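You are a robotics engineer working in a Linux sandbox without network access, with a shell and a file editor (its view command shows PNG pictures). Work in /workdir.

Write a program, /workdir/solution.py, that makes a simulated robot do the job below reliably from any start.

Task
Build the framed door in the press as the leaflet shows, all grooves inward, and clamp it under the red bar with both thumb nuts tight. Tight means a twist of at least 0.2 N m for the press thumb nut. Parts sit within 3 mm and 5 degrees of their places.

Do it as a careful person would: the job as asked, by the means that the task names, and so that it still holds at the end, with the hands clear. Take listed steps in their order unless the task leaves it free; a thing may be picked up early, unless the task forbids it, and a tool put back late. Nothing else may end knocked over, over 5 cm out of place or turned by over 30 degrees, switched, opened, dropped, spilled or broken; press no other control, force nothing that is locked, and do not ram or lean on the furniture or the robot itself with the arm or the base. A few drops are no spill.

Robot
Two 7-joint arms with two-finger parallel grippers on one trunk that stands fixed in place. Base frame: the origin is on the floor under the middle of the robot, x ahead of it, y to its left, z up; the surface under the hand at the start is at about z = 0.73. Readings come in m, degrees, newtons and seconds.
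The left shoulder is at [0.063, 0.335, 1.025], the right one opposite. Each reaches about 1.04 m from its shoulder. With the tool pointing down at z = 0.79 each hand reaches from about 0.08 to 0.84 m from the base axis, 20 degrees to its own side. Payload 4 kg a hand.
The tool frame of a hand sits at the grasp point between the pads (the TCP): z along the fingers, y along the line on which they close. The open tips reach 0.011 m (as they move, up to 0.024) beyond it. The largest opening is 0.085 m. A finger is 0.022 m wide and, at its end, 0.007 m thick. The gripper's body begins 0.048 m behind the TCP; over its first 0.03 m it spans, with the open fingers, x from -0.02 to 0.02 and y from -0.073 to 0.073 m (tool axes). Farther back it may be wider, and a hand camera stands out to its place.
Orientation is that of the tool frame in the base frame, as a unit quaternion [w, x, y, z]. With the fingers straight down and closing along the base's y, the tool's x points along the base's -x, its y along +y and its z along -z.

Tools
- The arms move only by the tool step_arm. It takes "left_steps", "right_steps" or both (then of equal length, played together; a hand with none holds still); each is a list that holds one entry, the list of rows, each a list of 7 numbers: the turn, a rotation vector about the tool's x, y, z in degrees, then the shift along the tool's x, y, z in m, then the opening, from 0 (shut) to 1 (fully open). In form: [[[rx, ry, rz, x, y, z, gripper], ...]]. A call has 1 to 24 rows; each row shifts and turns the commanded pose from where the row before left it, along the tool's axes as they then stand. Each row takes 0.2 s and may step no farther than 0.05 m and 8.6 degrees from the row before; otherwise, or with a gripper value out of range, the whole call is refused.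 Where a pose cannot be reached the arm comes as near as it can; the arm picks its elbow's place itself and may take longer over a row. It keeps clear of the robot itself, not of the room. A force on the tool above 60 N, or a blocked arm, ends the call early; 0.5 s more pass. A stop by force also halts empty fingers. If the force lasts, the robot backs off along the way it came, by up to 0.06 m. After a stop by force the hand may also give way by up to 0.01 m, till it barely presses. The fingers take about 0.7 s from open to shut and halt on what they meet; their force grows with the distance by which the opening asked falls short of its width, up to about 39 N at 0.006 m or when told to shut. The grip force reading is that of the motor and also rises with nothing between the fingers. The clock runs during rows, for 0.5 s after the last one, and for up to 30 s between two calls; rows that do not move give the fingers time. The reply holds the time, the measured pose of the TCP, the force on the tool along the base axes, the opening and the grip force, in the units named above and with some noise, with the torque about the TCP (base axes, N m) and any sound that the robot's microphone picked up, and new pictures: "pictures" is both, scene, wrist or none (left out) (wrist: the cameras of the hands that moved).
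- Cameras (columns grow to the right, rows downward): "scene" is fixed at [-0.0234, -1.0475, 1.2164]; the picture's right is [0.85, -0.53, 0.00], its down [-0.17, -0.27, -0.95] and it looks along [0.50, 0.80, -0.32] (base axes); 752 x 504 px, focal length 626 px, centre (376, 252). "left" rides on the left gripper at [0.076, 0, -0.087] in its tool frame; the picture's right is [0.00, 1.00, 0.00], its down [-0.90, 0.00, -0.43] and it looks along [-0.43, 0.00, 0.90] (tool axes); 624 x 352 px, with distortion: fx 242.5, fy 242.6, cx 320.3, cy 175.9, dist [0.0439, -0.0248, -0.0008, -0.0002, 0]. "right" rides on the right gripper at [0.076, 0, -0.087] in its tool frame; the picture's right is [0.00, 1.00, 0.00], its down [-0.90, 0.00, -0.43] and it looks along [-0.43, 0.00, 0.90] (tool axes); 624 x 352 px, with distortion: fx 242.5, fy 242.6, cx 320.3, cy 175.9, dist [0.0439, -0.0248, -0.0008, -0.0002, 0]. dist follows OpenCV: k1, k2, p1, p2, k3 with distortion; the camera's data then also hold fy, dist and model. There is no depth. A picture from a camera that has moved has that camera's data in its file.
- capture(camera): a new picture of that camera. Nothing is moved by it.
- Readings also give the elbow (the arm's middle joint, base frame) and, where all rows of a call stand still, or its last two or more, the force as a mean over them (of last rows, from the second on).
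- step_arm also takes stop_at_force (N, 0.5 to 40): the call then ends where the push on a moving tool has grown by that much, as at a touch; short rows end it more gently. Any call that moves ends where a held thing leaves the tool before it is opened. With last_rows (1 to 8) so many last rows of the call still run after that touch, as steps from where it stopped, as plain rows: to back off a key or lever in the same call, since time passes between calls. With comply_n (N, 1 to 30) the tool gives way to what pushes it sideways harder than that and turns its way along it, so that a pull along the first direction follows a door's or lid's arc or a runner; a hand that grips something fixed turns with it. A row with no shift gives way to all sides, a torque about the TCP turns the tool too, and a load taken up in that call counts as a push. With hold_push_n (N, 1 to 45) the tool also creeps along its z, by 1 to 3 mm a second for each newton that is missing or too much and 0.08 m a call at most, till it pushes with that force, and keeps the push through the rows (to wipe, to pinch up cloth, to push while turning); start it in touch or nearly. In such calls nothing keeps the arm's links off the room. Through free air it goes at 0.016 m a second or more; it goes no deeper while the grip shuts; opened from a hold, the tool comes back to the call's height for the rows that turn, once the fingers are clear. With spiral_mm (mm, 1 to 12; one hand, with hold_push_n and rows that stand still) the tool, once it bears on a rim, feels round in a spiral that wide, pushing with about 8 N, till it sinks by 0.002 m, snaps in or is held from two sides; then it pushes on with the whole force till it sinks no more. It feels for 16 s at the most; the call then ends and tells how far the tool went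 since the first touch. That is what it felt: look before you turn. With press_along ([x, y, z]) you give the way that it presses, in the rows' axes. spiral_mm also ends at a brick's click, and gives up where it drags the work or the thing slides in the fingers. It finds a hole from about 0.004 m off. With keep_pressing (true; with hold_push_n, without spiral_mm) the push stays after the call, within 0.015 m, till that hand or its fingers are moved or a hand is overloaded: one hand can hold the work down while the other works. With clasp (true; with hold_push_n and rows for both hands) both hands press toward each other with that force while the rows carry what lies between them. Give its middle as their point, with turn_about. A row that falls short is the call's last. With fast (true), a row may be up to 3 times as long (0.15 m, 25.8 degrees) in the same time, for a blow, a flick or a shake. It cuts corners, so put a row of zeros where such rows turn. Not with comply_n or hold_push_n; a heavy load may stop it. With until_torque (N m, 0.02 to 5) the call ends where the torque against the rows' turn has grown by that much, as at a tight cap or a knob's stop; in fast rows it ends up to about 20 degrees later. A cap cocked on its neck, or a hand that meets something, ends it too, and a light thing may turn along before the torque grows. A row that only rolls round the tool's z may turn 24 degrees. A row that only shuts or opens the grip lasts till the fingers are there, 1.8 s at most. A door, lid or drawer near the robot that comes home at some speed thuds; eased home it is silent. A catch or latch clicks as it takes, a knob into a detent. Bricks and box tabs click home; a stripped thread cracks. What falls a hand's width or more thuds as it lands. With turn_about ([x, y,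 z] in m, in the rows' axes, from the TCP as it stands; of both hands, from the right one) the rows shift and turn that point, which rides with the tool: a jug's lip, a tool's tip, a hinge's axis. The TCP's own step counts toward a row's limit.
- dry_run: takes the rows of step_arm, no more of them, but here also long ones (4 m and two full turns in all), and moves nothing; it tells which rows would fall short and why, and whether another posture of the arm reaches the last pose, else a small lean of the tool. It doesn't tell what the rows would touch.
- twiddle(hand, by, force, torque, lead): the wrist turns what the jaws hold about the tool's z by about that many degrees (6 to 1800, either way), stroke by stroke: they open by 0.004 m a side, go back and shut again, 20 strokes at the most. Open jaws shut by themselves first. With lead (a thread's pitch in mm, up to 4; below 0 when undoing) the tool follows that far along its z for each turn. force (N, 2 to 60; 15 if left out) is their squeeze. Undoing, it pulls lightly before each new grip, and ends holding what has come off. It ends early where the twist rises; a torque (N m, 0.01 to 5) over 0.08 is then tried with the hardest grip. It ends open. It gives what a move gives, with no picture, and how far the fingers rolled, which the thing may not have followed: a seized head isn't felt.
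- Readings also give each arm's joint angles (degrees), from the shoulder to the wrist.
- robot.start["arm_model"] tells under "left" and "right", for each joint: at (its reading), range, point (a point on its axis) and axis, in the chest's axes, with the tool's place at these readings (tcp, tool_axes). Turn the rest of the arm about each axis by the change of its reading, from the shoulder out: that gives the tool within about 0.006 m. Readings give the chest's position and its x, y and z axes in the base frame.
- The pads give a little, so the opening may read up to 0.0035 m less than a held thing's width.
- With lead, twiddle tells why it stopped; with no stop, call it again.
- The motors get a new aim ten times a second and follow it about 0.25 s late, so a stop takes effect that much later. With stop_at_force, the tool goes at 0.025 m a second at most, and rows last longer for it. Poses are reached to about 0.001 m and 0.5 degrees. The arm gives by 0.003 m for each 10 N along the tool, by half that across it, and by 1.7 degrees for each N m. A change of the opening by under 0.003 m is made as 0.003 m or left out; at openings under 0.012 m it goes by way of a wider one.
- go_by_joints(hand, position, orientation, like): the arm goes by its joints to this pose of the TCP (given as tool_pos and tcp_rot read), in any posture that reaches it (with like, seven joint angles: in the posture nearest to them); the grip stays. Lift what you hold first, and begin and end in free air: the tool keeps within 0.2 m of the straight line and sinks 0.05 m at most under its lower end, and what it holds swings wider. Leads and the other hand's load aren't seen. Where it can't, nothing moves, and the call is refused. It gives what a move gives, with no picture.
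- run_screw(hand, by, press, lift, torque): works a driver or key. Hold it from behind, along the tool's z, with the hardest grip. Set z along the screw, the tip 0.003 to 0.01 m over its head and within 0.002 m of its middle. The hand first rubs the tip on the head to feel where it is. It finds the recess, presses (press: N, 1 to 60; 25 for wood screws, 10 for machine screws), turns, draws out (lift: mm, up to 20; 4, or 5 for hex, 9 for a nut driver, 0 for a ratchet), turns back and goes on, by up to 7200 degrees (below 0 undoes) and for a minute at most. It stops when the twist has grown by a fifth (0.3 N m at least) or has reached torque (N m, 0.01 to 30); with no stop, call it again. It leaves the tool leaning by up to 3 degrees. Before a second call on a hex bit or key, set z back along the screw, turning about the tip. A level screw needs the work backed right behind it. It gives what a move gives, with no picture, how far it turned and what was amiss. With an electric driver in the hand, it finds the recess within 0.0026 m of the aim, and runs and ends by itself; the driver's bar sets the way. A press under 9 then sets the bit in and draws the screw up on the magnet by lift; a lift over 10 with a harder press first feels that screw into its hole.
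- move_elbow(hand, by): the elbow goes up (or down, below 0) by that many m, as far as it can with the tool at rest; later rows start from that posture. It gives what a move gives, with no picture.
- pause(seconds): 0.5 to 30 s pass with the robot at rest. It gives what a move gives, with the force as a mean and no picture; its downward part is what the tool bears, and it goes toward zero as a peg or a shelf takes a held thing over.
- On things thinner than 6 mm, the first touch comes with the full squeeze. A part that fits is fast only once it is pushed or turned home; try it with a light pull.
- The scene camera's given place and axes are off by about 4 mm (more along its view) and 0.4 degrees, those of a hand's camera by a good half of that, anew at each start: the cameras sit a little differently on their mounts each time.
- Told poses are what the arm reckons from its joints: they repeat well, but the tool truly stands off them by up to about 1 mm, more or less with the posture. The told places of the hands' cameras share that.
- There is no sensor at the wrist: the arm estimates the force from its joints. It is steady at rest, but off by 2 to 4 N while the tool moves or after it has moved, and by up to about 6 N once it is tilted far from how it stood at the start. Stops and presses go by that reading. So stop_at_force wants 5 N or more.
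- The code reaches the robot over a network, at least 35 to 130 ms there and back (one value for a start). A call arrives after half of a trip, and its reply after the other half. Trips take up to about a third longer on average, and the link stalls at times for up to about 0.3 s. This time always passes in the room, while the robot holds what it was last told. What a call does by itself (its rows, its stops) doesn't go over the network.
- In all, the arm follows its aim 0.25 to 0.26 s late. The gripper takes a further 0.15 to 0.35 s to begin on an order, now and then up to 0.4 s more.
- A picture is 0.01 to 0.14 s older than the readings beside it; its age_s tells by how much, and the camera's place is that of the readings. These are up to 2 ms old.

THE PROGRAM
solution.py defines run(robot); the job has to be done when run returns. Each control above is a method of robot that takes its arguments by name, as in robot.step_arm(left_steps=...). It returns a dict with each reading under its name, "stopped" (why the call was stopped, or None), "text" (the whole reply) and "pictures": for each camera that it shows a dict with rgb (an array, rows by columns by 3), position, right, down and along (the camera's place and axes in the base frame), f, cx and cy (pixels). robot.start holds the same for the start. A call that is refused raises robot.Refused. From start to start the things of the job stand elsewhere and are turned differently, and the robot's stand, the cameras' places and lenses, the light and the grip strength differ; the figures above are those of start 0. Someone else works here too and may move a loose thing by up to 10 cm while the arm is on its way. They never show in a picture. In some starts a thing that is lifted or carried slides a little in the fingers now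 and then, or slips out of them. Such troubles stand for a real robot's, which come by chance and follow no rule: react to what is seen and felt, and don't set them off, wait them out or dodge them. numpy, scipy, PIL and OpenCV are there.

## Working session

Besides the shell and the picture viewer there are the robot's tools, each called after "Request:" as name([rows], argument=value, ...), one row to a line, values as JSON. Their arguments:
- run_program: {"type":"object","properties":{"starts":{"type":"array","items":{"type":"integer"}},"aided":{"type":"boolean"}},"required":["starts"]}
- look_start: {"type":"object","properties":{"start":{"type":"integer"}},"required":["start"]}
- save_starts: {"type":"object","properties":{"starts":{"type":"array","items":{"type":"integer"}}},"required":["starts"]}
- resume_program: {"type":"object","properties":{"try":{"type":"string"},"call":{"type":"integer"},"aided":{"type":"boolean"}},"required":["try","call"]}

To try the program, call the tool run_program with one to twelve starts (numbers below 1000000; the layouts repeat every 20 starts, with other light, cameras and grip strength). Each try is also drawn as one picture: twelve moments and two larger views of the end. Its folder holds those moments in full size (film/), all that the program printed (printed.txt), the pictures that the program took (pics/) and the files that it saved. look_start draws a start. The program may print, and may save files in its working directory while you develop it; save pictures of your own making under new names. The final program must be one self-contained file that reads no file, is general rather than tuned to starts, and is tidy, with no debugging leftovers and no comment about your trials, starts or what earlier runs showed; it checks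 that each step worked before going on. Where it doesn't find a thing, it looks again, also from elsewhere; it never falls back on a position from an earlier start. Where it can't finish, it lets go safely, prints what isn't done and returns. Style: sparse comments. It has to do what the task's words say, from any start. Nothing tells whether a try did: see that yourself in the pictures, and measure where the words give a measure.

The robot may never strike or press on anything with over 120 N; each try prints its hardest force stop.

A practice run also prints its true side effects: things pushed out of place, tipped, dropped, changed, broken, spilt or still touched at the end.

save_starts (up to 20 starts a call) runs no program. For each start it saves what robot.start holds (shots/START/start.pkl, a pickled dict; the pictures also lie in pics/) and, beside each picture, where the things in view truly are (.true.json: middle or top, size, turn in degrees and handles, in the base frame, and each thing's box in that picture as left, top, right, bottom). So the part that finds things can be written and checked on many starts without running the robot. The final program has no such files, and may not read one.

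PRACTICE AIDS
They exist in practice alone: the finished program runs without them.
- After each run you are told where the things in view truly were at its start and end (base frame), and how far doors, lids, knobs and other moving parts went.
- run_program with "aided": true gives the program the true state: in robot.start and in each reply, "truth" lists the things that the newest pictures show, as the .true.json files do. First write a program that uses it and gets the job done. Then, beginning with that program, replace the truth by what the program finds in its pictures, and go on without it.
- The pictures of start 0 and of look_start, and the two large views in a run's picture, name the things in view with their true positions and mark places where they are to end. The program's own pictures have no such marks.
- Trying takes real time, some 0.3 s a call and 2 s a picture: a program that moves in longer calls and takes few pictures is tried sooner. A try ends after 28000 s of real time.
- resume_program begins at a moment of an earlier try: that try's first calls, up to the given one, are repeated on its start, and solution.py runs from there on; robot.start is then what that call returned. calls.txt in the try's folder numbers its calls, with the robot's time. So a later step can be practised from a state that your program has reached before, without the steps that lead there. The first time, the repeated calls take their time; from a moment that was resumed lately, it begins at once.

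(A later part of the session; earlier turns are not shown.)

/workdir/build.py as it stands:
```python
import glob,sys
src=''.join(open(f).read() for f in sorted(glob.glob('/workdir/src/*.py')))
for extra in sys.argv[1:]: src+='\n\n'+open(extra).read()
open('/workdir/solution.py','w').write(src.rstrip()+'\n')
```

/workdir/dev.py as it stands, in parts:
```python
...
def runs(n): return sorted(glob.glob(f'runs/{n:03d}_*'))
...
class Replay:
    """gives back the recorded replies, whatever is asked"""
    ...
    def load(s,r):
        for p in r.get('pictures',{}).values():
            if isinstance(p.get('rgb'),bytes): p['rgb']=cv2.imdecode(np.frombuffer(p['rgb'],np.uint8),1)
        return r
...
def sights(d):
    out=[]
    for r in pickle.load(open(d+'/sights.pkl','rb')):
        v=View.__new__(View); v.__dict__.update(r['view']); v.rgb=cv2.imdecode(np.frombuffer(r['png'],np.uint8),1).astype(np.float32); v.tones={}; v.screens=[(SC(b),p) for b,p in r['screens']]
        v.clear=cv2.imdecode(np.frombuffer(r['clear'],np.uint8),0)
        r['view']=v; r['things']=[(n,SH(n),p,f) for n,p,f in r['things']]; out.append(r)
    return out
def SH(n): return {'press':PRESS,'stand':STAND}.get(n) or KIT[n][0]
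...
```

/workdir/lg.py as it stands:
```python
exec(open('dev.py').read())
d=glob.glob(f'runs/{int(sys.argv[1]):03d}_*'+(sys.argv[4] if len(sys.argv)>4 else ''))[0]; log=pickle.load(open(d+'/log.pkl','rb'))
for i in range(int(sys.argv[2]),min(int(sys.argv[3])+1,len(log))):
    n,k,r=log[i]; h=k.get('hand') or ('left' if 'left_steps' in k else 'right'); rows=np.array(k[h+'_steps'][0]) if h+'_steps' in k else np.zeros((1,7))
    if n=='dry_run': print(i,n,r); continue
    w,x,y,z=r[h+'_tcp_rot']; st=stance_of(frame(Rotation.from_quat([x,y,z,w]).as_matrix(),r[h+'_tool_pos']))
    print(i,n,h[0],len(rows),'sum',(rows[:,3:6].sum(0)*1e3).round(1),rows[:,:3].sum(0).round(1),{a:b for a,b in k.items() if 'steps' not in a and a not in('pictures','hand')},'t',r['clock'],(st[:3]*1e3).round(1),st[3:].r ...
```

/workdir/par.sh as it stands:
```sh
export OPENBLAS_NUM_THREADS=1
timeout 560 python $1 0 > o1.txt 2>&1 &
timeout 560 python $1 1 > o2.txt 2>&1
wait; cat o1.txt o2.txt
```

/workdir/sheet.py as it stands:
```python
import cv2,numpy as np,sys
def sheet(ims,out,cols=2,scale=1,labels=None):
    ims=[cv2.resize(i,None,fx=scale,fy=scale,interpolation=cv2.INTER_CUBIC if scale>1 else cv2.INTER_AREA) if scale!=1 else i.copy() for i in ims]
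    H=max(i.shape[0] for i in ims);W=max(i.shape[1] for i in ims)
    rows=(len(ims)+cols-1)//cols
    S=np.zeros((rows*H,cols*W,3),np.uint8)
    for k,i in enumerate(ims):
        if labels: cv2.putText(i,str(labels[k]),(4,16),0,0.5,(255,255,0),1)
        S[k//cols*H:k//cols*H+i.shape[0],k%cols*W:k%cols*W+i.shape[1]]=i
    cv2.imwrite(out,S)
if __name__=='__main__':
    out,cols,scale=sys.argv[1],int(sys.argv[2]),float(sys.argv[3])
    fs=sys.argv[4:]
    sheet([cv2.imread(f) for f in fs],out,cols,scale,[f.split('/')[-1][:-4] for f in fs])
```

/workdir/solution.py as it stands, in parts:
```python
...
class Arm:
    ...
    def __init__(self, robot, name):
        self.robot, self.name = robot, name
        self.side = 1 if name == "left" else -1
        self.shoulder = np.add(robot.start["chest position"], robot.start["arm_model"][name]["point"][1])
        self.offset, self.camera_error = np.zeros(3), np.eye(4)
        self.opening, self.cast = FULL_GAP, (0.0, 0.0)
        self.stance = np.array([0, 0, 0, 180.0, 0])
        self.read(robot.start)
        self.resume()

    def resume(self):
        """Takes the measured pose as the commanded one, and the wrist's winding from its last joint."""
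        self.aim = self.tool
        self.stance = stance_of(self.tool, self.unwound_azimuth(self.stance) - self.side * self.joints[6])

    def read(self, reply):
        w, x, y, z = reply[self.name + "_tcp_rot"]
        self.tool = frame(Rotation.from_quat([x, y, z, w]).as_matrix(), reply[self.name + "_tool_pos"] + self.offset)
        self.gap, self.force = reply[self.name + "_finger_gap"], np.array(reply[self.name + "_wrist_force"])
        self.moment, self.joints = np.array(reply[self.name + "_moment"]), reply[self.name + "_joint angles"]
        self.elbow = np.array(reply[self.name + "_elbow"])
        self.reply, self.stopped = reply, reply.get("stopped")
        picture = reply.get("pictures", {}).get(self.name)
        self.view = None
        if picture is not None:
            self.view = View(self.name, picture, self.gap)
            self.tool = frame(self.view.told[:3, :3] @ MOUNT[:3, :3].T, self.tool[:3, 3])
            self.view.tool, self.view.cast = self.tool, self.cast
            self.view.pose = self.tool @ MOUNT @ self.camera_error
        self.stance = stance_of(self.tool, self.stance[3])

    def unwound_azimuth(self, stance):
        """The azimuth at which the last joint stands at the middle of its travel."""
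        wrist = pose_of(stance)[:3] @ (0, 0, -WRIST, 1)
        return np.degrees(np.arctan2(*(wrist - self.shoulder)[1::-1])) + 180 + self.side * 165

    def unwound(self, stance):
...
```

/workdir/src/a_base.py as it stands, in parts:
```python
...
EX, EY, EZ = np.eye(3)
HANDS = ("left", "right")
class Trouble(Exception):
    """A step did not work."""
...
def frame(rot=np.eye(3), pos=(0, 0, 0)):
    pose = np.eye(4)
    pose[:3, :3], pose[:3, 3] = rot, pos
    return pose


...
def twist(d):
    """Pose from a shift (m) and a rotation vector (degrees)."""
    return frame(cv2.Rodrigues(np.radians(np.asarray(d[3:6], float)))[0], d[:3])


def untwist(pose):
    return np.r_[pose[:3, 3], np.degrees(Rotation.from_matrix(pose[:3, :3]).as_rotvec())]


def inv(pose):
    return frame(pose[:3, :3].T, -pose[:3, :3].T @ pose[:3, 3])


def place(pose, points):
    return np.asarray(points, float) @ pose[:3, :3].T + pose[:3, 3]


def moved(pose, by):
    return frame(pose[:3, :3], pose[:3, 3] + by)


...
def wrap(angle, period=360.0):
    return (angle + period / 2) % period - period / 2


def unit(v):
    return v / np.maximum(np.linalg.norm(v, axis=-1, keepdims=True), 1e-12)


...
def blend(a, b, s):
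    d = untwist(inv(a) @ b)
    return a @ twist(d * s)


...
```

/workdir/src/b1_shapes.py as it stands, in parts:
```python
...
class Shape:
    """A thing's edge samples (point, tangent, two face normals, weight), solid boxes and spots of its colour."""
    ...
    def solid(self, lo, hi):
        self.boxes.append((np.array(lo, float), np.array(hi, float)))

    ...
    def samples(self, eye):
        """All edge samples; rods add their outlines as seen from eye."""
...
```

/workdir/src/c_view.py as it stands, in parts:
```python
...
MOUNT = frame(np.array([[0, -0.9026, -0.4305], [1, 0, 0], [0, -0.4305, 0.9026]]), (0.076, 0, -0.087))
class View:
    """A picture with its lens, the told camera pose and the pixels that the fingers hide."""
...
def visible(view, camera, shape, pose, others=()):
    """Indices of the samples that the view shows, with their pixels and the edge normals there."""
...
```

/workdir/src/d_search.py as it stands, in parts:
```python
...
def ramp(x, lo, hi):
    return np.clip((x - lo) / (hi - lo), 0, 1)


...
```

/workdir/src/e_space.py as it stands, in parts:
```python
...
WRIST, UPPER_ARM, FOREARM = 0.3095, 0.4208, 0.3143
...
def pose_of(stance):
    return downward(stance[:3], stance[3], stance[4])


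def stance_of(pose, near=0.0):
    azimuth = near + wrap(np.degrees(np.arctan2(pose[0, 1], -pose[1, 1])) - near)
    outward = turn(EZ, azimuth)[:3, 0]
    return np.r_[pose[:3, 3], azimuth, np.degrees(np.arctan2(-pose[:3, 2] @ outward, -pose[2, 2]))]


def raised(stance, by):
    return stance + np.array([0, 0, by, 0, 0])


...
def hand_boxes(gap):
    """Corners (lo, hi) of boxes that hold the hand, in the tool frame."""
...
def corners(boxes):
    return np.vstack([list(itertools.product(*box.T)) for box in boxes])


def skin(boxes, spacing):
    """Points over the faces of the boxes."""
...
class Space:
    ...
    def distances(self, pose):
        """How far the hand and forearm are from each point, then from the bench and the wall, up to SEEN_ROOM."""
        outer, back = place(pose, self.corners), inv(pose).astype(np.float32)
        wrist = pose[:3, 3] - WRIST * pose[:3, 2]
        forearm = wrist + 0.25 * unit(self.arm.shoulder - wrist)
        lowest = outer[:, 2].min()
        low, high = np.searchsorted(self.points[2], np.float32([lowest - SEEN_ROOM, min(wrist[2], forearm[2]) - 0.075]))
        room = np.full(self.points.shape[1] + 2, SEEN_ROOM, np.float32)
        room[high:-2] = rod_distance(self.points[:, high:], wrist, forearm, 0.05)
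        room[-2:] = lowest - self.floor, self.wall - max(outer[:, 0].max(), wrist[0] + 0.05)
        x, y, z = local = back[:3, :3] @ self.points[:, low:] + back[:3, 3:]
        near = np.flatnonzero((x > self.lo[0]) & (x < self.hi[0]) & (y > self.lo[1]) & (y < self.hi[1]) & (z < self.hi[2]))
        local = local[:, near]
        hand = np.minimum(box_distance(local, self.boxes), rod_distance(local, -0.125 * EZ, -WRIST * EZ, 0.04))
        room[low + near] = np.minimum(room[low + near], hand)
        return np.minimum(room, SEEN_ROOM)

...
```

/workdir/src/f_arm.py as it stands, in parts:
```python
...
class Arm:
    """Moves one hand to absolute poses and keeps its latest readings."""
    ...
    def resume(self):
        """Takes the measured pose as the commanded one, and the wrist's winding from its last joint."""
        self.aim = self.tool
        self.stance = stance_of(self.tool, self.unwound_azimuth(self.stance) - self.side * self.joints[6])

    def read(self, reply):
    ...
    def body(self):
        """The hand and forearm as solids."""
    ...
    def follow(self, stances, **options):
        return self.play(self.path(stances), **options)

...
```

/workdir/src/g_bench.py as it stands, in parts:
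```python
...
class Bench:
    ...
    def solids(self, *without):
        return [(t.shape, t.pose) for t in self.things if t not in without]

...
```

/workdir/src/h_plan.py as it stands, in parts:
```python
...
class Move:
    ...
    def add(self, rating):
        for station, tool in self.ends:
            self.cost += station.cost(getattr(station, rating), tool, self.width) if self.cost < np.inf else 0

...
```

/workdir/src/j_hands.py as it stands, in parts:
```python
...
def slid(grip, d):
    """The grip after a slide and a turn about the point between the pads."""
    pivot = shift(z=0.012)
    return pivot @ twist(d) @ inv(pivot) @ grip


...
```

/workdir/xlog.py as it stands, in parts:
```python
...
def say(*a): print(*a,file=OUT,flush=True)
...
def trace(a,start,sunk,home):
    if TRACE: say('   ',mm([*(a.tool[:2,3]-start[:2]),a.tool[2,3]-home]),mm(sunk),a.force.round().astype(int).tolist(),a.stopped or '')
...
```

```bash
cd /workdir && python lg.py 16 83 89 23 | cut -c1-200; python - <<'E'
exec(open('dev.py').read())
log=pickle.load(open('runs/016_start23/log.pkl','rb'))
r=log[85][2]; print({k:v for k,v in r.items() if k not in('truth','pictures')})
R=Replay('runs/016_start23'); A=[Arm(R,h) for h in HANDS]
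for i in (84,85,86):
    r=dict(log[i][2]); r['pictures']={}
    for a in A: a.read(r)
    pts=[np.vstack([place(p,skin(s.boxes,.01)) for s,p in a.body()]) for a in A]
    d,j=cKDTree(pts[0]).query(pts[1]); print(i,d.min(),pts[1][d.argmin()],A[0].stance,A[1].stance)
E
```

```text
83 step_arm l 3 sum [ 3.2  0.5 16.7] [ 0.  -0.1  0. ] {} t 201.2 [482.7  95.1 854. ] [-89.82  11.03] [-0.8, 0.3, 1.0] [-0.03, -0.2, -0.07] 0.008  
84 step_arm r 24 sum [274.4 531.6  48.4] [-27.5 -33.6 -78.7] {} t 208.5 [ 351.4  135.1 1004.2] [174.52  33.89] [0.2, -2.0, 1.1] [0.31, 0.27, 0.07] 0.0848  
85 step_arm r 7 sum [-4.6 -7.5 44.4] [ 5.7 -2.1  7.8] {} t 209.5 [ 351.2  147.3 1003. ] [175.03  33.85] [0.4, -3.2, 0.2] [0.45, 0.22, 0.18] 0.0848  
86 step_arm l 3 sum [0. 0. 0.] [0. 0. 0.] {} t 210.7 [482.7  95.1 854.4] [-89.84  10.87] [-1.2, 0.2, 0.6] [-0.11, -0.24, -0.12] 0.008  
87 step_arm r 3 sum [0. 0. 0.] [0. 0. 0.] {} t 212.7 [ 351.   147.7 1002.6] [174.92  33.85] [0.8, -2.8, 0.6] [0.46, 0.33, 0.15] 0.0848  
88 step_arm l 2 sum [2.4 0.1 3.5] [ 0.2 -1.6 -0. ] {} t 214.0 [482.7  93.  850.1] [-89.8   12.99] [-1.2, -0.4, 0.3] [0.04, -0.19, -0.19] 0.008  
89 step_arm l 9 sum [ 5.5  0.1 24.4] [-0.   0.1  0. ] {'stop_at_force': 10} t 216.1 [482.2  92.2 838.9] [-89.8   12.99] [-1.2, 0.1, 1.5] [0.0, -0.18, -0.12] 0.008 stopped in row 7 (left hand): the for
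{'stopped': None, 'clock': 209.5, 'left_tool_pos': [0.4827, 0.0952, 0.8543], 'left_tcp_rot': [-0.067, 0.705, -0.703, -0.067], 'left_wrist_force': [-1.2, 0.1, 0.6], 'left_moment': [-0.1, -0.24, -0.12], 'left_finger_gap': 0.008, 'left_gripper_force': 35.6, 'left_joint angles': [39.5, 39.3, 8.0, 88.7, 4.8, 58.5, 54.1], 'left_elbow': [0.2691, 0.1638, 1.35], 'right_tool_pos': [0.3512, 0.1473, 1.003], 'right_tcp_rot': [0.291, 0.042, 0.956, -0.011], 'right_wrist_force': [0.4, -3.2, 0.2], 'right_moment': [0.45, 0.22, 0.18], 'right_finger_gap': 0.0848, 'right_gripper_force': 0.1, 'right_joint angles': [66.5, 32.3, -16.1, 81.8, 45.5, 70.4, 77.6], 'right_elbow': [0.1541, -0.127, 1.3809], 'right hand out of reach, approached as far as the arm can': 'row 1 (row 1: the arm would meet the other arm; short by 0.024 m and 1.0 degrees)', "right joints allow a turn about the tool's z of": [0.0, -100.0], 'chest position': [0.0, -0.0, 1.0248], 'chest axes': [[1.0, 0.0, 0.0], [0.0, 1.0, 0.0], [0.0, 0.0, 1.0]]}
84 0.009050836691560963 [0.2109 0.1246 1.3303] [  0.4827   0.095    0.8544 630.1613  10.873 ] [  0.3514   0.1351   1.0042 174.5186  33.8879]
85 0.008657216600210741 [0.2102 0.1248 1.3325] [  0.4827   0.0952   0.8543 630.1613  10.873 ] [  0.3512   0.1473   1.003  175.0283  33.8515]
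86 0.008601241711755104 [0.2102 0.1247 1.3327] [  0.4827   0.0951   0.8544 630.1613  10.873 ] [  0.3512   0.1472   1.0032 175.0283  33.8515]
```

```bash
cd /workdir && python - <<'E'
exec(open('dev.py').read())
log=pickle.load(open('runs/016_start23/log.pkl','rb'))
def T(r,h='right'):
    w,x,y,z=r[h+'_tcp_rot']; return frame(Rotation.from_quat([x,y,z,w]).as_matrix(),r[h+'_tool_pos'])
A=T(log[84][2]); B=None
for i in range(85,len(log)):
    n,k,r=log[i]
    if 'right_steps' in k:
        for row in k['right_steps'][0]:
            A=A@twist([*row[3:6],*row[:3]])
            if B is not None: B=B@twist([*row[3:6],*row[:3]])
        if B is None: B=T(r)
        print(i,len(k['right_steps'][0]),T(r)[:3,3],'persist',A[:3,3],'reset',B[:3,3],[v for q,v in r.items() if 'reach' in q])
E
grep -h "commanded" runs/0*/printed.txt runs/0*/notes.txt | sort | uniq -c | sort -rn | head -5
```

```text
85 7 [0.3512 0.1473 1.003 ] persist [0.3749 0.1244 0.9707] reset [0.3512 0.1473 1.003 ] ['row 1 (row 1: the arm would meet the other arm; short by 0.024 m and 1.0 degrees)']
87 3 [0.351  0.1477 1.0026] persist [0.3749 0.1244 0.9707] reset [0.3512 0.1473 1.003 ] []
102 3 [0.3511 0.1475 1.0029] persist [0.3749 0.1244 0.9707] reset [0.3512 0.1473 1.003 ] []
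      1 <run_path>.Trouble: the right hand was stopped: stopped in row 5 (right hand): the held thing left the tool; the commanded pose is now the measured one
      1 <run_path>.Trouble: the left hand was stopped: stopped in row 5 (left hand): the force on the tool passed its limit at 60 N (the readings are from after the stop); the commanded pose is now the measured one
```

```bash
cd /workdir && cat > x3.py <<'E'
def run(robot):
    a=Arm(robot.r,'right'); P=lambda t: say(t,a.stance.round(4),a.aim[:3,3].round(4),round(np.linalg.norm(place(a.tool,-WRIST*EZ)-a.shoulder),4),[v for q,v in a.reply.items() if 'reach' in q],a.stopped,np.round(a.joints))
    a.follow([np.array([.6,-.1,1.1,90,0])]); P('a')
    for x in (.65,.66,.67,.72):
        a.follow([np.array([x,-.1,1.1,90,0])]); P(x)
    say(a.reply['text'][-900:])
    a.follow([np.array([.55,-.1,1.1,90,0])]); P('back')
    for like in ([-33,5.4,0,82,0,92.6,122.7],):
        r=robot.r.go_by_joints(hand='right',position=[.36,-.52,1.15],orientation=Rotation.from_matrix(pose_of(np.array([0,0,0,90,0.]))[:3,:3]).as_quat()[[3,0,1,2]].tolist(),like=like); a.read(r); a.resume(); P('joints')
    a.follow([np.array([.40,-.52,1.15,90,0])]); P('after')
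E
python build.py x3.py xlog.py
```

```text
(no output)
```

Request:
run_program(starts=[0], aided=true)

```text
start 0: the program ran to its end; ended at 14 s after 8 calls; force stops 0; side effects: none; picture: runs/019_start0/film.png
truly, at the start (base frame, m): door stile middle [0.296, 0.004, 0.752], turned -94.0 degrees; door stile middle [0.291, -0.407, 0.752], turned -96.0 degrees; door rail middle [0.529, 0.063, 0.78], turned 79.0 degrees; door rail middle [0.365, 0.054, 0.78], turned -78.0 degrees; loose tenon middle [0.414, 0.233, 0.755], turned -90.0 degrees; loose tenon middle [0.414, 0.181, 0.755], turned -90.0 degrees; loose tenon middle [0.414, 0.129, 0.755], turned -90.0 degrees; loose tenon middle [0.414, 0.077, 0.755], turned -90.0 degrees; centre panel middle [0.593, -0.491, 0.793], turned -92.0 degrees; clamp bar middle [0.392, -0.189, 0.741], turned -91.0 degrees; press thumb nut middle [0.321, -0.192, 0.739], turned -16.0 degrees; press thumb nut middle [0.444, -0.556, 0.739], turned -113.0 degrees
truly, at the end (base frame, m): door stile middle [0.296, 0.004, 0.752], turned -94.0 degrees; door stile middle [0.291, -0.407, 0.752], turned -96.0 degrees; door rail middle [0.529, 0.063, 0.78], turned 79.0 degrees; door rail middle [0.365, 0.054, 0.78], turned -78.0 degrees; loose tenon middle [0.414, 0.233, 0.755], turned -90.0 degrees; loose tenon middle [0.414, 0.181, 0.755], turned -90.0 degrees; loose tenon middle [0.414, 0.129, 0.755], turned -90.0 degrees; loose tenon middle [0.414, 0.077, 0.755], turned -90.0 degrees; centre panel middle [0.593, -0.491, 0.793], turned -92.0 degrees; clamp bar middle [0.392, -0.189, 0.741], turned -91.0 degrees; press thumb nut middle [0.321, -0.192, 0.739], turned -16.0 degrees; press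 thumb nut middle [0.444, -0.556, 0.739], turned -113.0 degrees
```

```bash
cd /workdir && cat runs/019*/notes.txt
```

```text
a [ 0.5995 -0.1001  1.1006 89.9998 -0.2431] [ 0.5997 -0.1001  1.1004] 0.7033 [] None [ 17.  43. -20.  35.  14. 103.  62.]
0.65 [ 0.6276 -0.1008  1.1049 90.1584  0.4038] [ 0.65 -0.1   1.1 ] 0.7331 ['row 2 (row 2: joint 6 at its end (1 is at the shoulder); short by 0.008 m and 0.0 degrees)'] None [ 21.  54.  -8.  11.   7. 117.  67.]
0.66 [ 0.6274 -0.1008  1.1051 90.1559  0.4844] [ 0.66 -0.1   1.1 ] 0.7348 ['row 1 (row 1: joint 6 at its end (1 is at the shoulder); short by 0.009 m and 0.0 degrees)'] None [ 21.  54.  -7.   9.   7. 118.  68.]
0.67 [ 0.6274 -0.1009  1.1053 90.1559  0.4844] [ 0.67 -0.1   1.1 ] 0.7349 ['row 1 (row 1: joint 6 at its end (1 is at the shoulder); short by 0.009 m and 0.0 degrees)'] None [ 21.  55.  -7.   8.   7. 119.  68.]
0.72 [ 0.6274 -0.1009  1.1053 90.1559  0.4844] [ 0.72 -0.1   1.1 ] 0.7349 ['row 1 (row 1: joint 6 at its end (1 is at the shoulder); short by 0.024 m and 0.0 degrees)'] None [ 21.  55.  -7.   8.   7. 119.  68.]
1928]
left_tcp_rot: [0.001, 0.0, 1.0, 0.0]
left_wrist_force: [-0.2, -0.5, 1.7]
left_moment: [0.14, 0.02, 0.0]
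left_finger_gap: 0.0851
left_gripper_force: 0.0
left_joint angles: [33.1, 6.2, -1.1, 73.1, 0.1, 100.8, 145.8]
left_elbow: [0.1011, 0.3099, 1.443]
right_tool_pos: [0.6274, -0.1009, 1.1053]
right_tcp_rot: [-0.006, 0.706, 0.708, -0.012]
right_wrist_force: [-32.2, -3.1, -3.7]
right_moment: [0.27, -0.65, -0.2]
right_finger_gap: 0.0805
right_gripper_force: 0.0
right_joint angles: [21.3, 54.9, -7.2, 7.5, 6.6, 119.3, 67.7]
right_elbow: [0.382, -0.2099, 1.2669]
right hand out of reach, approached as far as the arm can: row 1 (row 1: joint 6 at its end (1 is at the shoulder); short by 0.024 m and 0.0 degrees)
right joints allow a turn about the tool's z of: [240.0, -100.0]
chest position: [-0.001, -0.0001, 1.025]
chest axes: [[1.0, 0.0, 0.0011], [0.0, 1.0, 0.0002], [-0.0011, -0.0002, 1.0]]
back [ 4.74200e-01 -1.01300e-01  1.09830e+00  8.99996e+01 -8.10000e-02] [ 0.55 -0.1   1.1 ] 0.609 [] None [26. 22. -5. 70.  2. 88. 60.]
joints [ 0.3598 -0.52    1.15   90.1621 -0.1621] [ 0.3598 -0.52    1.15  ] 0.5601 [] None [-28.   6.   5.  82.  -0.  93. 123.]
after [ 4.00500e-01 -5.19500e-01  1.15000e+00  9.01621e+01 -2.00000e-04] [ 0.4001 -0.5199  1.15  ] 0.5831 [] None [-30.  11.  -1.  76.   0.  94. 119.]
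```

```bash
cd /workdir
cat > src/f_arm.py <<'E'


# ---------------------------------------------------------------- an arm

FULL_GAP = 0.085


def nearest_on(poses, pose):
    """The point of a string of poses that lies nearest to pose."""
    way = [blend(a, b, s) for a, b in zip(poses, poses[1:]) for s in np.linspace(0, 1, 21)]
    return min(way, key=lambda p: np.linalg.norm(untwist(inv(p) @ pose) * (1, 1, 1, 0.001, 0.001, 0.001)))


class Arm:
    """Moves one hand to absolute poses and keeps its latest readings."""

    def __init__(self, robot, name):
        self.robot, self.name = robot, name
        self.side = 1 if name == "left" else -1
        self.shoulder = np.add(robot.start["chest position"], robot.start["arm_model"][name]["point"][1])
        self.offset, self.camera_error = np.zeros(3), np.eye(4)
        self.opening, self.cast = FULL_GAP, (0.0, 0.0)
        self.stance = np.array([0, 0, 0, 180.0, 0])
        self.load = None
        self.read(robot.start)
        self.resume()

    def read(self, reply):
        w, x, y, z = reply[self.name + "_tcp_rot"]
        self.tool = frame(Rotation.from_quat([x, y, z, w]).as_matrix(), reply[self.name + "_tool_pos"] + self.offset)
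        self.gap, self.force = reply[self.name + "_finger_gap"], np.array(reply[self.name + "_wrist_force"])
        self.joints, self.elbow = reply[self.name + "_joint angles"], np.array(reply[self.name + "_elbow"])
        self.reply = reply
        self.stopped = reply.get("stopped") or reply.get(self.name + " hand out of reach, approached as far as the arm can")
        picture = reply.get("pictures", {}).get(self.name)
        self.view = None
        if picture is not None:
            self.view = View(self.name, picture, self.gap)
            self.tool = frame(self.view.told[:3, :3] @ MOUNT[:3, :3].T, self.tool[:3, 3])
            self.view.tool, self.view.cast = self.tool, self.cast
            self.view.pose = self.tool @ MOUNT @ self.camera_error
        self.stance = stance_of(self.tool, self.stance[3])

    def resume(self):
        """Takes the measured pose as the commanded one, and the wrist's winding from its last joint."""
        self.aim = self.tool
        self.stance = stance_of(self.tool, self.unwound_azimuth(self.stance) - self.side * self.joints[6])

    def call(self, control, **arguments):
        try:
            self.read(getattr(self.robot, control)(**arguments))
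        except self.robot.Refused as refusal:
            raise Trouble("the robot refused: %s" % refusal) from None

    def unwound_azimuth(self, stance):
        """The azimuth at which the last joint stands at the middle of its travel."""
        wrist = pose_of(stance)[:3] @ (0, 0, -WRIST, 1)
        return np.degrees(np.arctan2(*(wrist - self.shoulder)[1::-1])) + 180 + self.side * 165

    def unwound(self, stance):
        """The same stance with the azimuth that lies within the last joint's travel."""
        middle = self.unwound_azimuth(stance)
        return np.r_[stance[:3], middle + wrap(stance[3] - middle), stance[4]]

    def forearm(self, wrist):
        """The way from the raised elbow to the wrist."""
        length = np.linalg.norm(wrist - self.shoulder)
        along = (wrist - self.shoulder) / length
        sag = np.arccos(np.clip((length ** 2 + FOREARM ** 2 - UPPER_ARM ** 2) / (2 * length * FOREARM), -1, 1))
        return along * np.cos(sag) - unit(EZ - along * along[2]) * np.sin(sag)

    def ease(self, stance):
        """How far (about in m) a stance is from the arm's limits; below 0 it is out of reach."""
        pose = pose_of(stance)
        wrist = pose[:3, 3] - WRIST * pose[:3, 2]
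        reach = wrist - self.shoulder
        length = np.linalg.norm(reach)
        bend = np.degrees(np.arccos(np.clip(self.forearm(wrist) @ pose[:3, 2], -1, 1)))
        wound = stance[3] - np.degrees(np.arctan2(reach[1], reach[0])) - 180 - self.side * 165
        return min(length - 0.27, 0.724 - length, (112 - bend) * 0.004, (181 - abs(wound)) * 0.002, reach[0] - 0.1)

    def over(self, stance, rise):
        """The stance raised by rise, and by a little more if the arm reaches that."""
        higher = raised(stance, rise + 0.013)
        return higher if self.ease(higher) > 0 else raised(stance, rise)

    def body(self):
        """The hand and forearm as solids."""
        hand, forearm = Shape(), Shape()
        hand.boxes = [*hand_boxes(self.gap), np.array([(-0.042, -0.042, -WRIST - 0.05), (0.042, 0.042, -0.1)])]
        wrist = place(self.tool, -WRIST * EZ)
        along = unit(self.elbow - wrist)
        across = unit(np.cross(along, EY))
        forearm.solid((-0.045, -0.045, 0), (0.045, 0.045, FOREARM + 0.05))
        return [(hand, self.tool), (forearm, frame(np.c_[across, np.cross(along, across), along], wrist))]

    def steps(self, poses):
        rows, last = [], self.aim
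        for pose in poses:
            d = untwist(inv(last) @ pose)
            rows.append([*map(float, d[3:]), *map(float, d[:3]), min(self.opening / FULL_GAP, 1.0)])
            last = pose
        return {self.name + "_steps": [rows]}

    def play(self, poses, look=False, touching=False, **options):
        """One row for each pose. Returns why it stopped or fell short, or None."""
        poses = list(poses) + [poses[-1]] * (2 if look else 0)
        while poses:
            part, poses = poses[:24], poses[24:]
            travel = np.linalg.norm(untwist(inv(self.aim) @ part[-1]) * (1, 1, 1, 0.004, 0.004, 0.004))
            self.call("step_arm", **self.steps(part), **options, pictures="wrist" if look and not poses else "none")
            miss = untwist(inv(part[-1]) @ self.tool)
            if not self.stopped:
                self.aim = part[-1]
                for pose in part:
                    self.stance[3] = stance_of(pose, self.stance[3])[3]
                if not touching and np.linalg.norm(miss[:3]) < 0.004 and np.linalg.norm(miss[3:]) < 1.5:
                    self.aim = blend(self.aim, self.tool, float(np.clip(0.15 + 3 * travel, 0, 0.6)))
            elif "row's line" in self.stopped:
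                self.aim = nearest_on([self.aim, *part], self.tool)
            else:
                self.aim = self.tool
            self.stance = stance_of(self.tool, self.unwound_azimuth(self.stance) - self.side * self.joints[6])
            if self.load and self.gap < self.load.width - 0.003:
                name, self.load = self.load.thing.name, None
                raise Trouble("the %s slipped out of the fingers" % name)
            if self.stopped:
                return self.stopped
        return None

    def line(self, goal, step=0.02, **options):
        """Straight to a pose nearby."""
        d = untwist(inv(self.aim) @ goal)
        count = int(max(np.linalg.norm(d[:3]) / step, np.linalg.norm(d[3:]) / min(6.0, step * 600)) - 1e-6) + 1
        return self.play([blend(self.aim, goal, (i + 1) / count) for i in range(count)], **options)

    def path(self, stances, step=0.036, degrees=7.5, pauses=1):
        poses, last = [], stance_of(self.aim, self.stance[3])
        for stance in stances:
            count = int(max(np.linalg.norm((stance - last)[:3]) / step, np.linalg.norm((stance - last)[3:]) / degrees)) + 1
            poses += [pose_of(last)] * pauses * bool(poses) + [pose_of(s) for s in np.linspace(last, stance, count + 1)[1:]]
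            last = stance
        return poses

    def falls_short(self, stances):
        """The robot's own word on a string of stances: why it would fall short, or None."""
        try:
            return self.robot.dry_run(**self.steps(self.path(stances, 0.2, 35, 0)[:24])).get(self.name + " hand would fall short")
        except self.robot.Refused:
            return None

    def push(self, home, limit, beyond=0.0015):
        """Presses straight down, keeping side forces off, till the tool rests at height home or bears limit (N)."""
        start, rest, base = self.tool[:3, 3], self.force * (1, 1, 0), self.aim
        inward = unit((self.shoulder - start) * (1, 1, 0))
        sunk, last = np.zeros(3), np.inf
        for _ in range(30):
            force, z = self.force - rest, self.tool[2, 3]
            if force[2] > limit - 2 or z < home - beyond or (z < home + 0.001 and last - z < 0.0005 and force[2] > 12):
                break
            down, last = np.clip((limit - force[2]) / 2500, 0.002, 0.006), z
            sunk += (0.6 * (start - self.tool[:3, 3]) + force / 4000) * (1, 1, 0) + down * (0.25 * inward - EZ)
            stopped = self.play([blend(self.aim, moved(base, sunk), 0.5), moved(base, sunk)], touching=True)
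            trace(self, start, sunk, home)
            if stopped:
                break
        self.line(moved(base, EZ * (self.tool[2, 3] - base[2, 3])), 0.008, touching=True)

    def set_gap(self, opening, **options):
        self.opening = opening
        return self.play([self.aim], **options)

    def look(self):
        self.play([self.aim], look=True, touching=True)
        return self.view

    def twiddle(self, degrees, torque, pitch):
        """Turns what stands between the fingers. Returns how far they rolled and whether it became tight."""
        self.load = None
        self.call("twiddle", hand=self.name, by=degrees, torque=torque, lead=pitch * 1000 * np.sign(degrees))
        self.resume()
        self.opening = self.gap
        return self.reply.get("fingers rolled", 0), "torque asked for" in (self.stopped or "")
E
python - <<'E'
s=open('/workdir/src/f_arm.py').read()
s=s.replace('''                for pose in part:
                    self.stance[3] = stance_of(pose, self.stance[3])[3]
''','')
s=s.replace('''            self.stance = stance_of(self.tool, self.unwound_azimuth(self.stance) - self.side * self.joints[6])
            if self.load''','''            if self.load''')
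s=s.replace('''        self.stance = stance_of(self.tool, self.stance[3])

    def resume(self):
        """Takes the measured pose as the commanded one, and the wrist's winding from its last joint."""
        self.aim = self.tool
        self.stance = stance_of(self.tool, self.unwound_azimuth(self.stance) - self.side * self.joints[6])
''','''        self.stance = stance_of(self.tool, self.unwound_azimuth(stance_of(self.tool)) - self.side * self.joints[6])
''')
s=s.replace("        self.stance = np.array([0, 0, 0, 180.0, 0])\n","").replace("self.resume()","self.aim = self.tool")
open('/workdir/src/f_arm.py','w').write(s)

s=open('/workdir/src/e_space.py').read()
s=s.replace("forearm = wrist + 0.25 * unit(self.arm.shoulder - wrist)","elbow = wrist - FOREARM * self.arm.forearm(wrist)").replace("min(wrist[2], forearm[2])","min(wrist[2], elbow[2])").replace("wrist, forearm, 0.05)","wrist, elbow, 0.05)")
open('/workdir/src/e_space.py','w').write(s)

s=open('/workdir/src/d_search.py').read()
s+='''

def likeliest(views, shape, poses, others=()):
    """Index of the pose, among many near the middle one, whose edges best meet those in the pictures."""
    poses, score = np.array(poses, np.float32), 0
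    middle = poses[len(poses) // 2].astype(float)
    for view in views:
        index, _, normals, weight = visible(view, view.pose, shape, middle, [*others, *view.screens])
        keep = np.unique(np.linspace(0, len(index) - 1, min(len(index), 110)).astype(int))
        points = shape.samples(place(inv(middle), view.pose[:3, 3]))[index[keep], :3].astype(np.float32)
        relative = inv(view.pose).astype(np.float32) @ poses
        pixels = view.pixels(np.einsum("pij,sj->psi", relative[:, :3, :3], points) + relative[:, None, :3, 3])
        light = cv2.GaussianBlur(np.sqrt(view.rgb + 40) * 26, (0, 0), 0.7)
        gx, gy = (cv2.Sobel(light, cv2.CV_32F, *d, scale=1 / 8) for d in ((1, 0), (0, 1)))
        tensor = np.stack([(gx * gx).sum(2), 2 * (gx * gy).sum(2), (gy * gy).sum(2)], -1)
        tensor *= (ramp(np.sqrt(tensor[..., 0] + tensor[..., 2]), 2, 12) / (tensor[..., 0] + tensor[..., 2] + 1e-6))[..., None]
        tensor = cv2.GaussianBlur(tensor * view.clear[..., None], (0, 0), 0.9)
        if len(keep):
            (nx, ny), found = normals[keep].T, cv2.remap(tensor, pixels.astype(np.float32), None, cv2.INTER_LINEAR)
            score = score + (found * np.c_[nx * nx - 0.3, nx * ny, ny * ny - 0.3]).sum(2) @ weight[keep]
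    return int(np.argmax(score))
'''
open('/workdir/src/d_search.py','w').write(s)
E
cat > t19.py <<'E'
exec(open('dev.py').read())
# coarse in-hand search on stored sights with made-up slides
rng=np.random.default_rng(int(sys.argv[1])); d=runs(17)[int(sys.argv[1])]; S=sights(d)
for a,b in zip(S,S[1:]):
    if a['tag']!='measure' or a['k'] or b['call']!=a['call']: continue
    sh=SH(a['name']); true=a['pose']; others=[(s,p) for i,(n,s,p,f) in enumerate(a['things']) if i!=a['index']]; tool=true@inv(a['grip']); out=[]; t=time.time()
    R=np.linalg.norm(sh.hi); 
    for k in range(4):
        dd=np.array([rng.uniform(-.01,.01),0,rng.uniform(-.012,.003),0,rng.uniform(-10,10),0]); g=slid(a['grip'],dd)
        grid=[(x,0,z,0,p,0) for x in np.arange(-10,11)*.0014 for z in np.arange(-3,12)*.0014 for p in np.linspace(-12,12,2*int(R*140+2)+1)]
        poses=[tool@slid(g,x) for x in grid]; i=likeliest([a['view'],b['view']],sh,poses,others)
        c=corners([np.array([sh.lo,sh.hi])]); out.append(round(1e3*np.linalg.norm(place(poses[i],c)-place(true,c),axis=1).max(),1))
    print(a['call'],a['name'],len(grid),round((time.time()-t)/4,1),*out)
E
bash par.sh t19.py
```

```text
26 lower stile 14805 0.9 4.8 5.8 5.5 5.5
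48 tenon 3465 0.2 0.6 11.3 11.5 0.8
73 tenon 3465 0.2 10.1 9.6 9.0 9.8
111 rail 5985 0.4 0.7 0.7 1.0 0.6
146 rail 5985 0.3 0.9 1.1 1.6 1.6
167 panel 12285 0.6 1.7 2.5 1.4 1.6
174 panel 12285 0.7 2.0 2.0 1.7 2.5
193 tenon 3465 0.2 0.7 2.0 11.2 10.4
219 tenon 3465 0.2 11.0 10.2 9.8 11.4
244 upper stile 14805 0.8 0.9 1.1 1.3 1.1
264 bar 18585 1.0 1.2 1.3 0.6 1.0
285 nut 2835 0.2 3.9 0.6 4.7 2.6
27 lower stile 14805 0.9 1.2 0.8 0.5 1.3
46 tenon 3465 0.2 8.9 2.8 7.2 9.1
69 tenon 3465 0.2 10.5 1.1 1.2 9.5
96 rail 5985 0.4 1.1 1.1 0.6 0.7
118 rail 5985 0.4 0.6 1.2 0.9 0.8
140 panel 12285 0.7 1.0 0.4 1.6 1.3
147 panel 12285 0.6 0.6 2.0 1.8 0.6
165 tenon 3465 0.2 1.5 1.9 1.4 8.9
202 tenon 3465 0.2 9.2 3.4 10.0 3.8
206 tenon 3465 0.2 1.9 1.4 1.2 1.3
```

```bash
cd /workdir && ls -la . src && wc -l src/*.py
```

```text
.:
total 276
drwxr-xr-x  8 agent agent  4096 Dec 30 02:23 .
drwxr-xr-x 22 root  root   4096 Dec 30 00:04 ..
-rw-r--r--  1 agent agent   208 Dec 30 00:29 build.py
-rw-r--r--  1 agent agent  5432 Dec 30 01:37 dev.py
-rw-r--r--  1 agent agent  1711 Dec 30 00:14 dev0.py
-rw-r--r--  1 agent agent  1515 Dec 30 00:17 ex.py
-rw-r--r--  1 agent agent  1357 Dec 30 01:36 fake.py
-rw-r--r--  1 agent agent   958 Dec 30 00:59 lg.py
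-rw-r--r--  1 agent agent   636 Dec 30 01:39 mapd.py
-rw-r--r--  1 agent agent   436 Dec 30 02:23 o1.txt
-rw-r--r--  1 agent agent   355 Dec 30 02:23 o2.txt
-rw-r--r--  1 agent agent 12449 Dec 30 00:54 p.out
-rw-r--r--  1 agent agent   132 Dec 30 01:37 par.sh
drwxr-xr-x  2 agent agent  4096 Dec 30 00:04 pics
-rw-r--r--  1 agent agent  3362 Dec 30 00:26 press.pkl
drwxr-xr-x 34 agent agent  4096 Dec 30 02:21 runs
-rw-r--r--  1 agent agent   768 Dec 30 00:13 sheet.py
drwxr-xr-x 22 agent agent  4096 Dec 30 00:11 shots
-rw-r--r--  1 agent agent 76780 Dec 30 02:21 solution.py
drwxr-xr-x  2 agent agent  4096 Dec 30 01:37 src
drwxr-xr-x  3 agent agent  4096 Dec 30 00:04 start0
-rw-r--r--  1 agent agent   980 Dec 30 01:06 sv.py
-rw-r--r--  1 agent agent  1566 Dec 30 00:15 t1.py
-rw-r--r--  1 agent agent   882 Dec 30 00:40 t10.py
-rw-r--r--  1 agent agent   838 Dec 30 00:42 t11.py
-rw-r--r--  1 agent agent  1022 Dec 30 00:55 t12.py
-rw-r--r--  1 agent agent   575 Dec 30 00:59 t13.py
-rw-r--r--  1 agent agent   349 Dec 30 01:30 t14.py
-rw-r--r--  1 agent agent   193 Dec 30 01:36 t15.py
-rw-r--r--  1 agent agent  1560 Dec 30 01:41 t16.py
-rw-r--r--  1 agent agent  1073 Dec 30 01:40 t17.py
-rw-r--r--  1 agent agent   647 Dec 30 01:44 t18.py
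-rw-r--r--  1 agent agent  1045 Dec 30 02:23 t19.py
-rw-r--r--  1 agent agent  1204 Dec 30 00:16 t2.py
-rw-r--r--  1 agent agent   541 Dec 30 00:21 t3.py
-rw-r--r--  1 agent agent  1798 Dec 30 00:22 t4.py
-rw-r--r--  1 agent agent  3413 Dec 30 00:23 t5.py
-rw-r--r--  1 agent agent  1247 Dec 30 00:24 t6.py
-rw-r--r--  1 agent agent  1075 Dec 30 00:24 t7.py
-rw-r--r--  1 agent agent  1020 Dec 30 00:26 t8.py
-rw-r--r--  1 agent agent   942 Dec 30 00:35 t9.py
drwxr-xr-x  2 agent agent  4096 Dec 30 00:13 v
-rw-r--r--  1 agent agent   890 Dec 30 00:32 x1.py
-rw-r--r--  1 agent agent  1003 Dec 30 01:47 x2.py
-rw-r--r--  1 agent agent   790 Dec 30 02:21 x3.py
-rw-r--r--  1 agent agent  3035 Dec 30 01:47 xlog.py

src:
total 108
drwxr-xr-x 2 agent agent  4096 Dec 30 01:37 .
drwxr-xr-x 8 agent agent  4096 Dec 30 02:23 ..
-rw-r--r-- 1 agent agent  2169 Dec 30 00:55 a_base.py
-rw-r--r-- 1 agent agent  3449 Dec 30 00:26 b1_shapes.py
-rw-r--r-- 1 agent agent  5132 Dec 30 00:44 b2_parts.py
-rw-r--r-- 1 agent agent  8875 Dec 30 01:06 c_view.py
-rw-r--r-- 1 agent agent  8780 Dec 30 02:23 d_search.py
-rw-r--r-- 1 agent agent  7570 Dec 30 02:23 e_space.py
-rw-r--r-- 1 agent agent  8948 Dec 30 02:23 f_arm.py
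-rw-r--r-- 1 agent agent 11578 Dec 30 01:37 g_bench.py
-rw-r--r-- 1 agent agent  8267 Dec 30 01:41 h_plan.py
-rw-r--r-- 1 agent agent  1207 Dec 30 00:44 i_steps.py
-rw-r--r-- 1 agent agent  7468 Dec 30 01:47 j_hands.py
-rw-r--r-- 1 agent agent  1248 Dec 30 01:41 k_job.py
   87 src/a_base.py
   75 src/b1_shapes.py
  120 src/b2_parts.py
  169 src/c_view.py
  156 src/d_search.py
  161 src/e_space.py
  174 src/f_arm.py
  213 src/g_bench.py
  171 src/h_plan.py
   23 src/i_steps.py
  163 src/j_hands.py
   26 src/k_job.py
 1538 total
```

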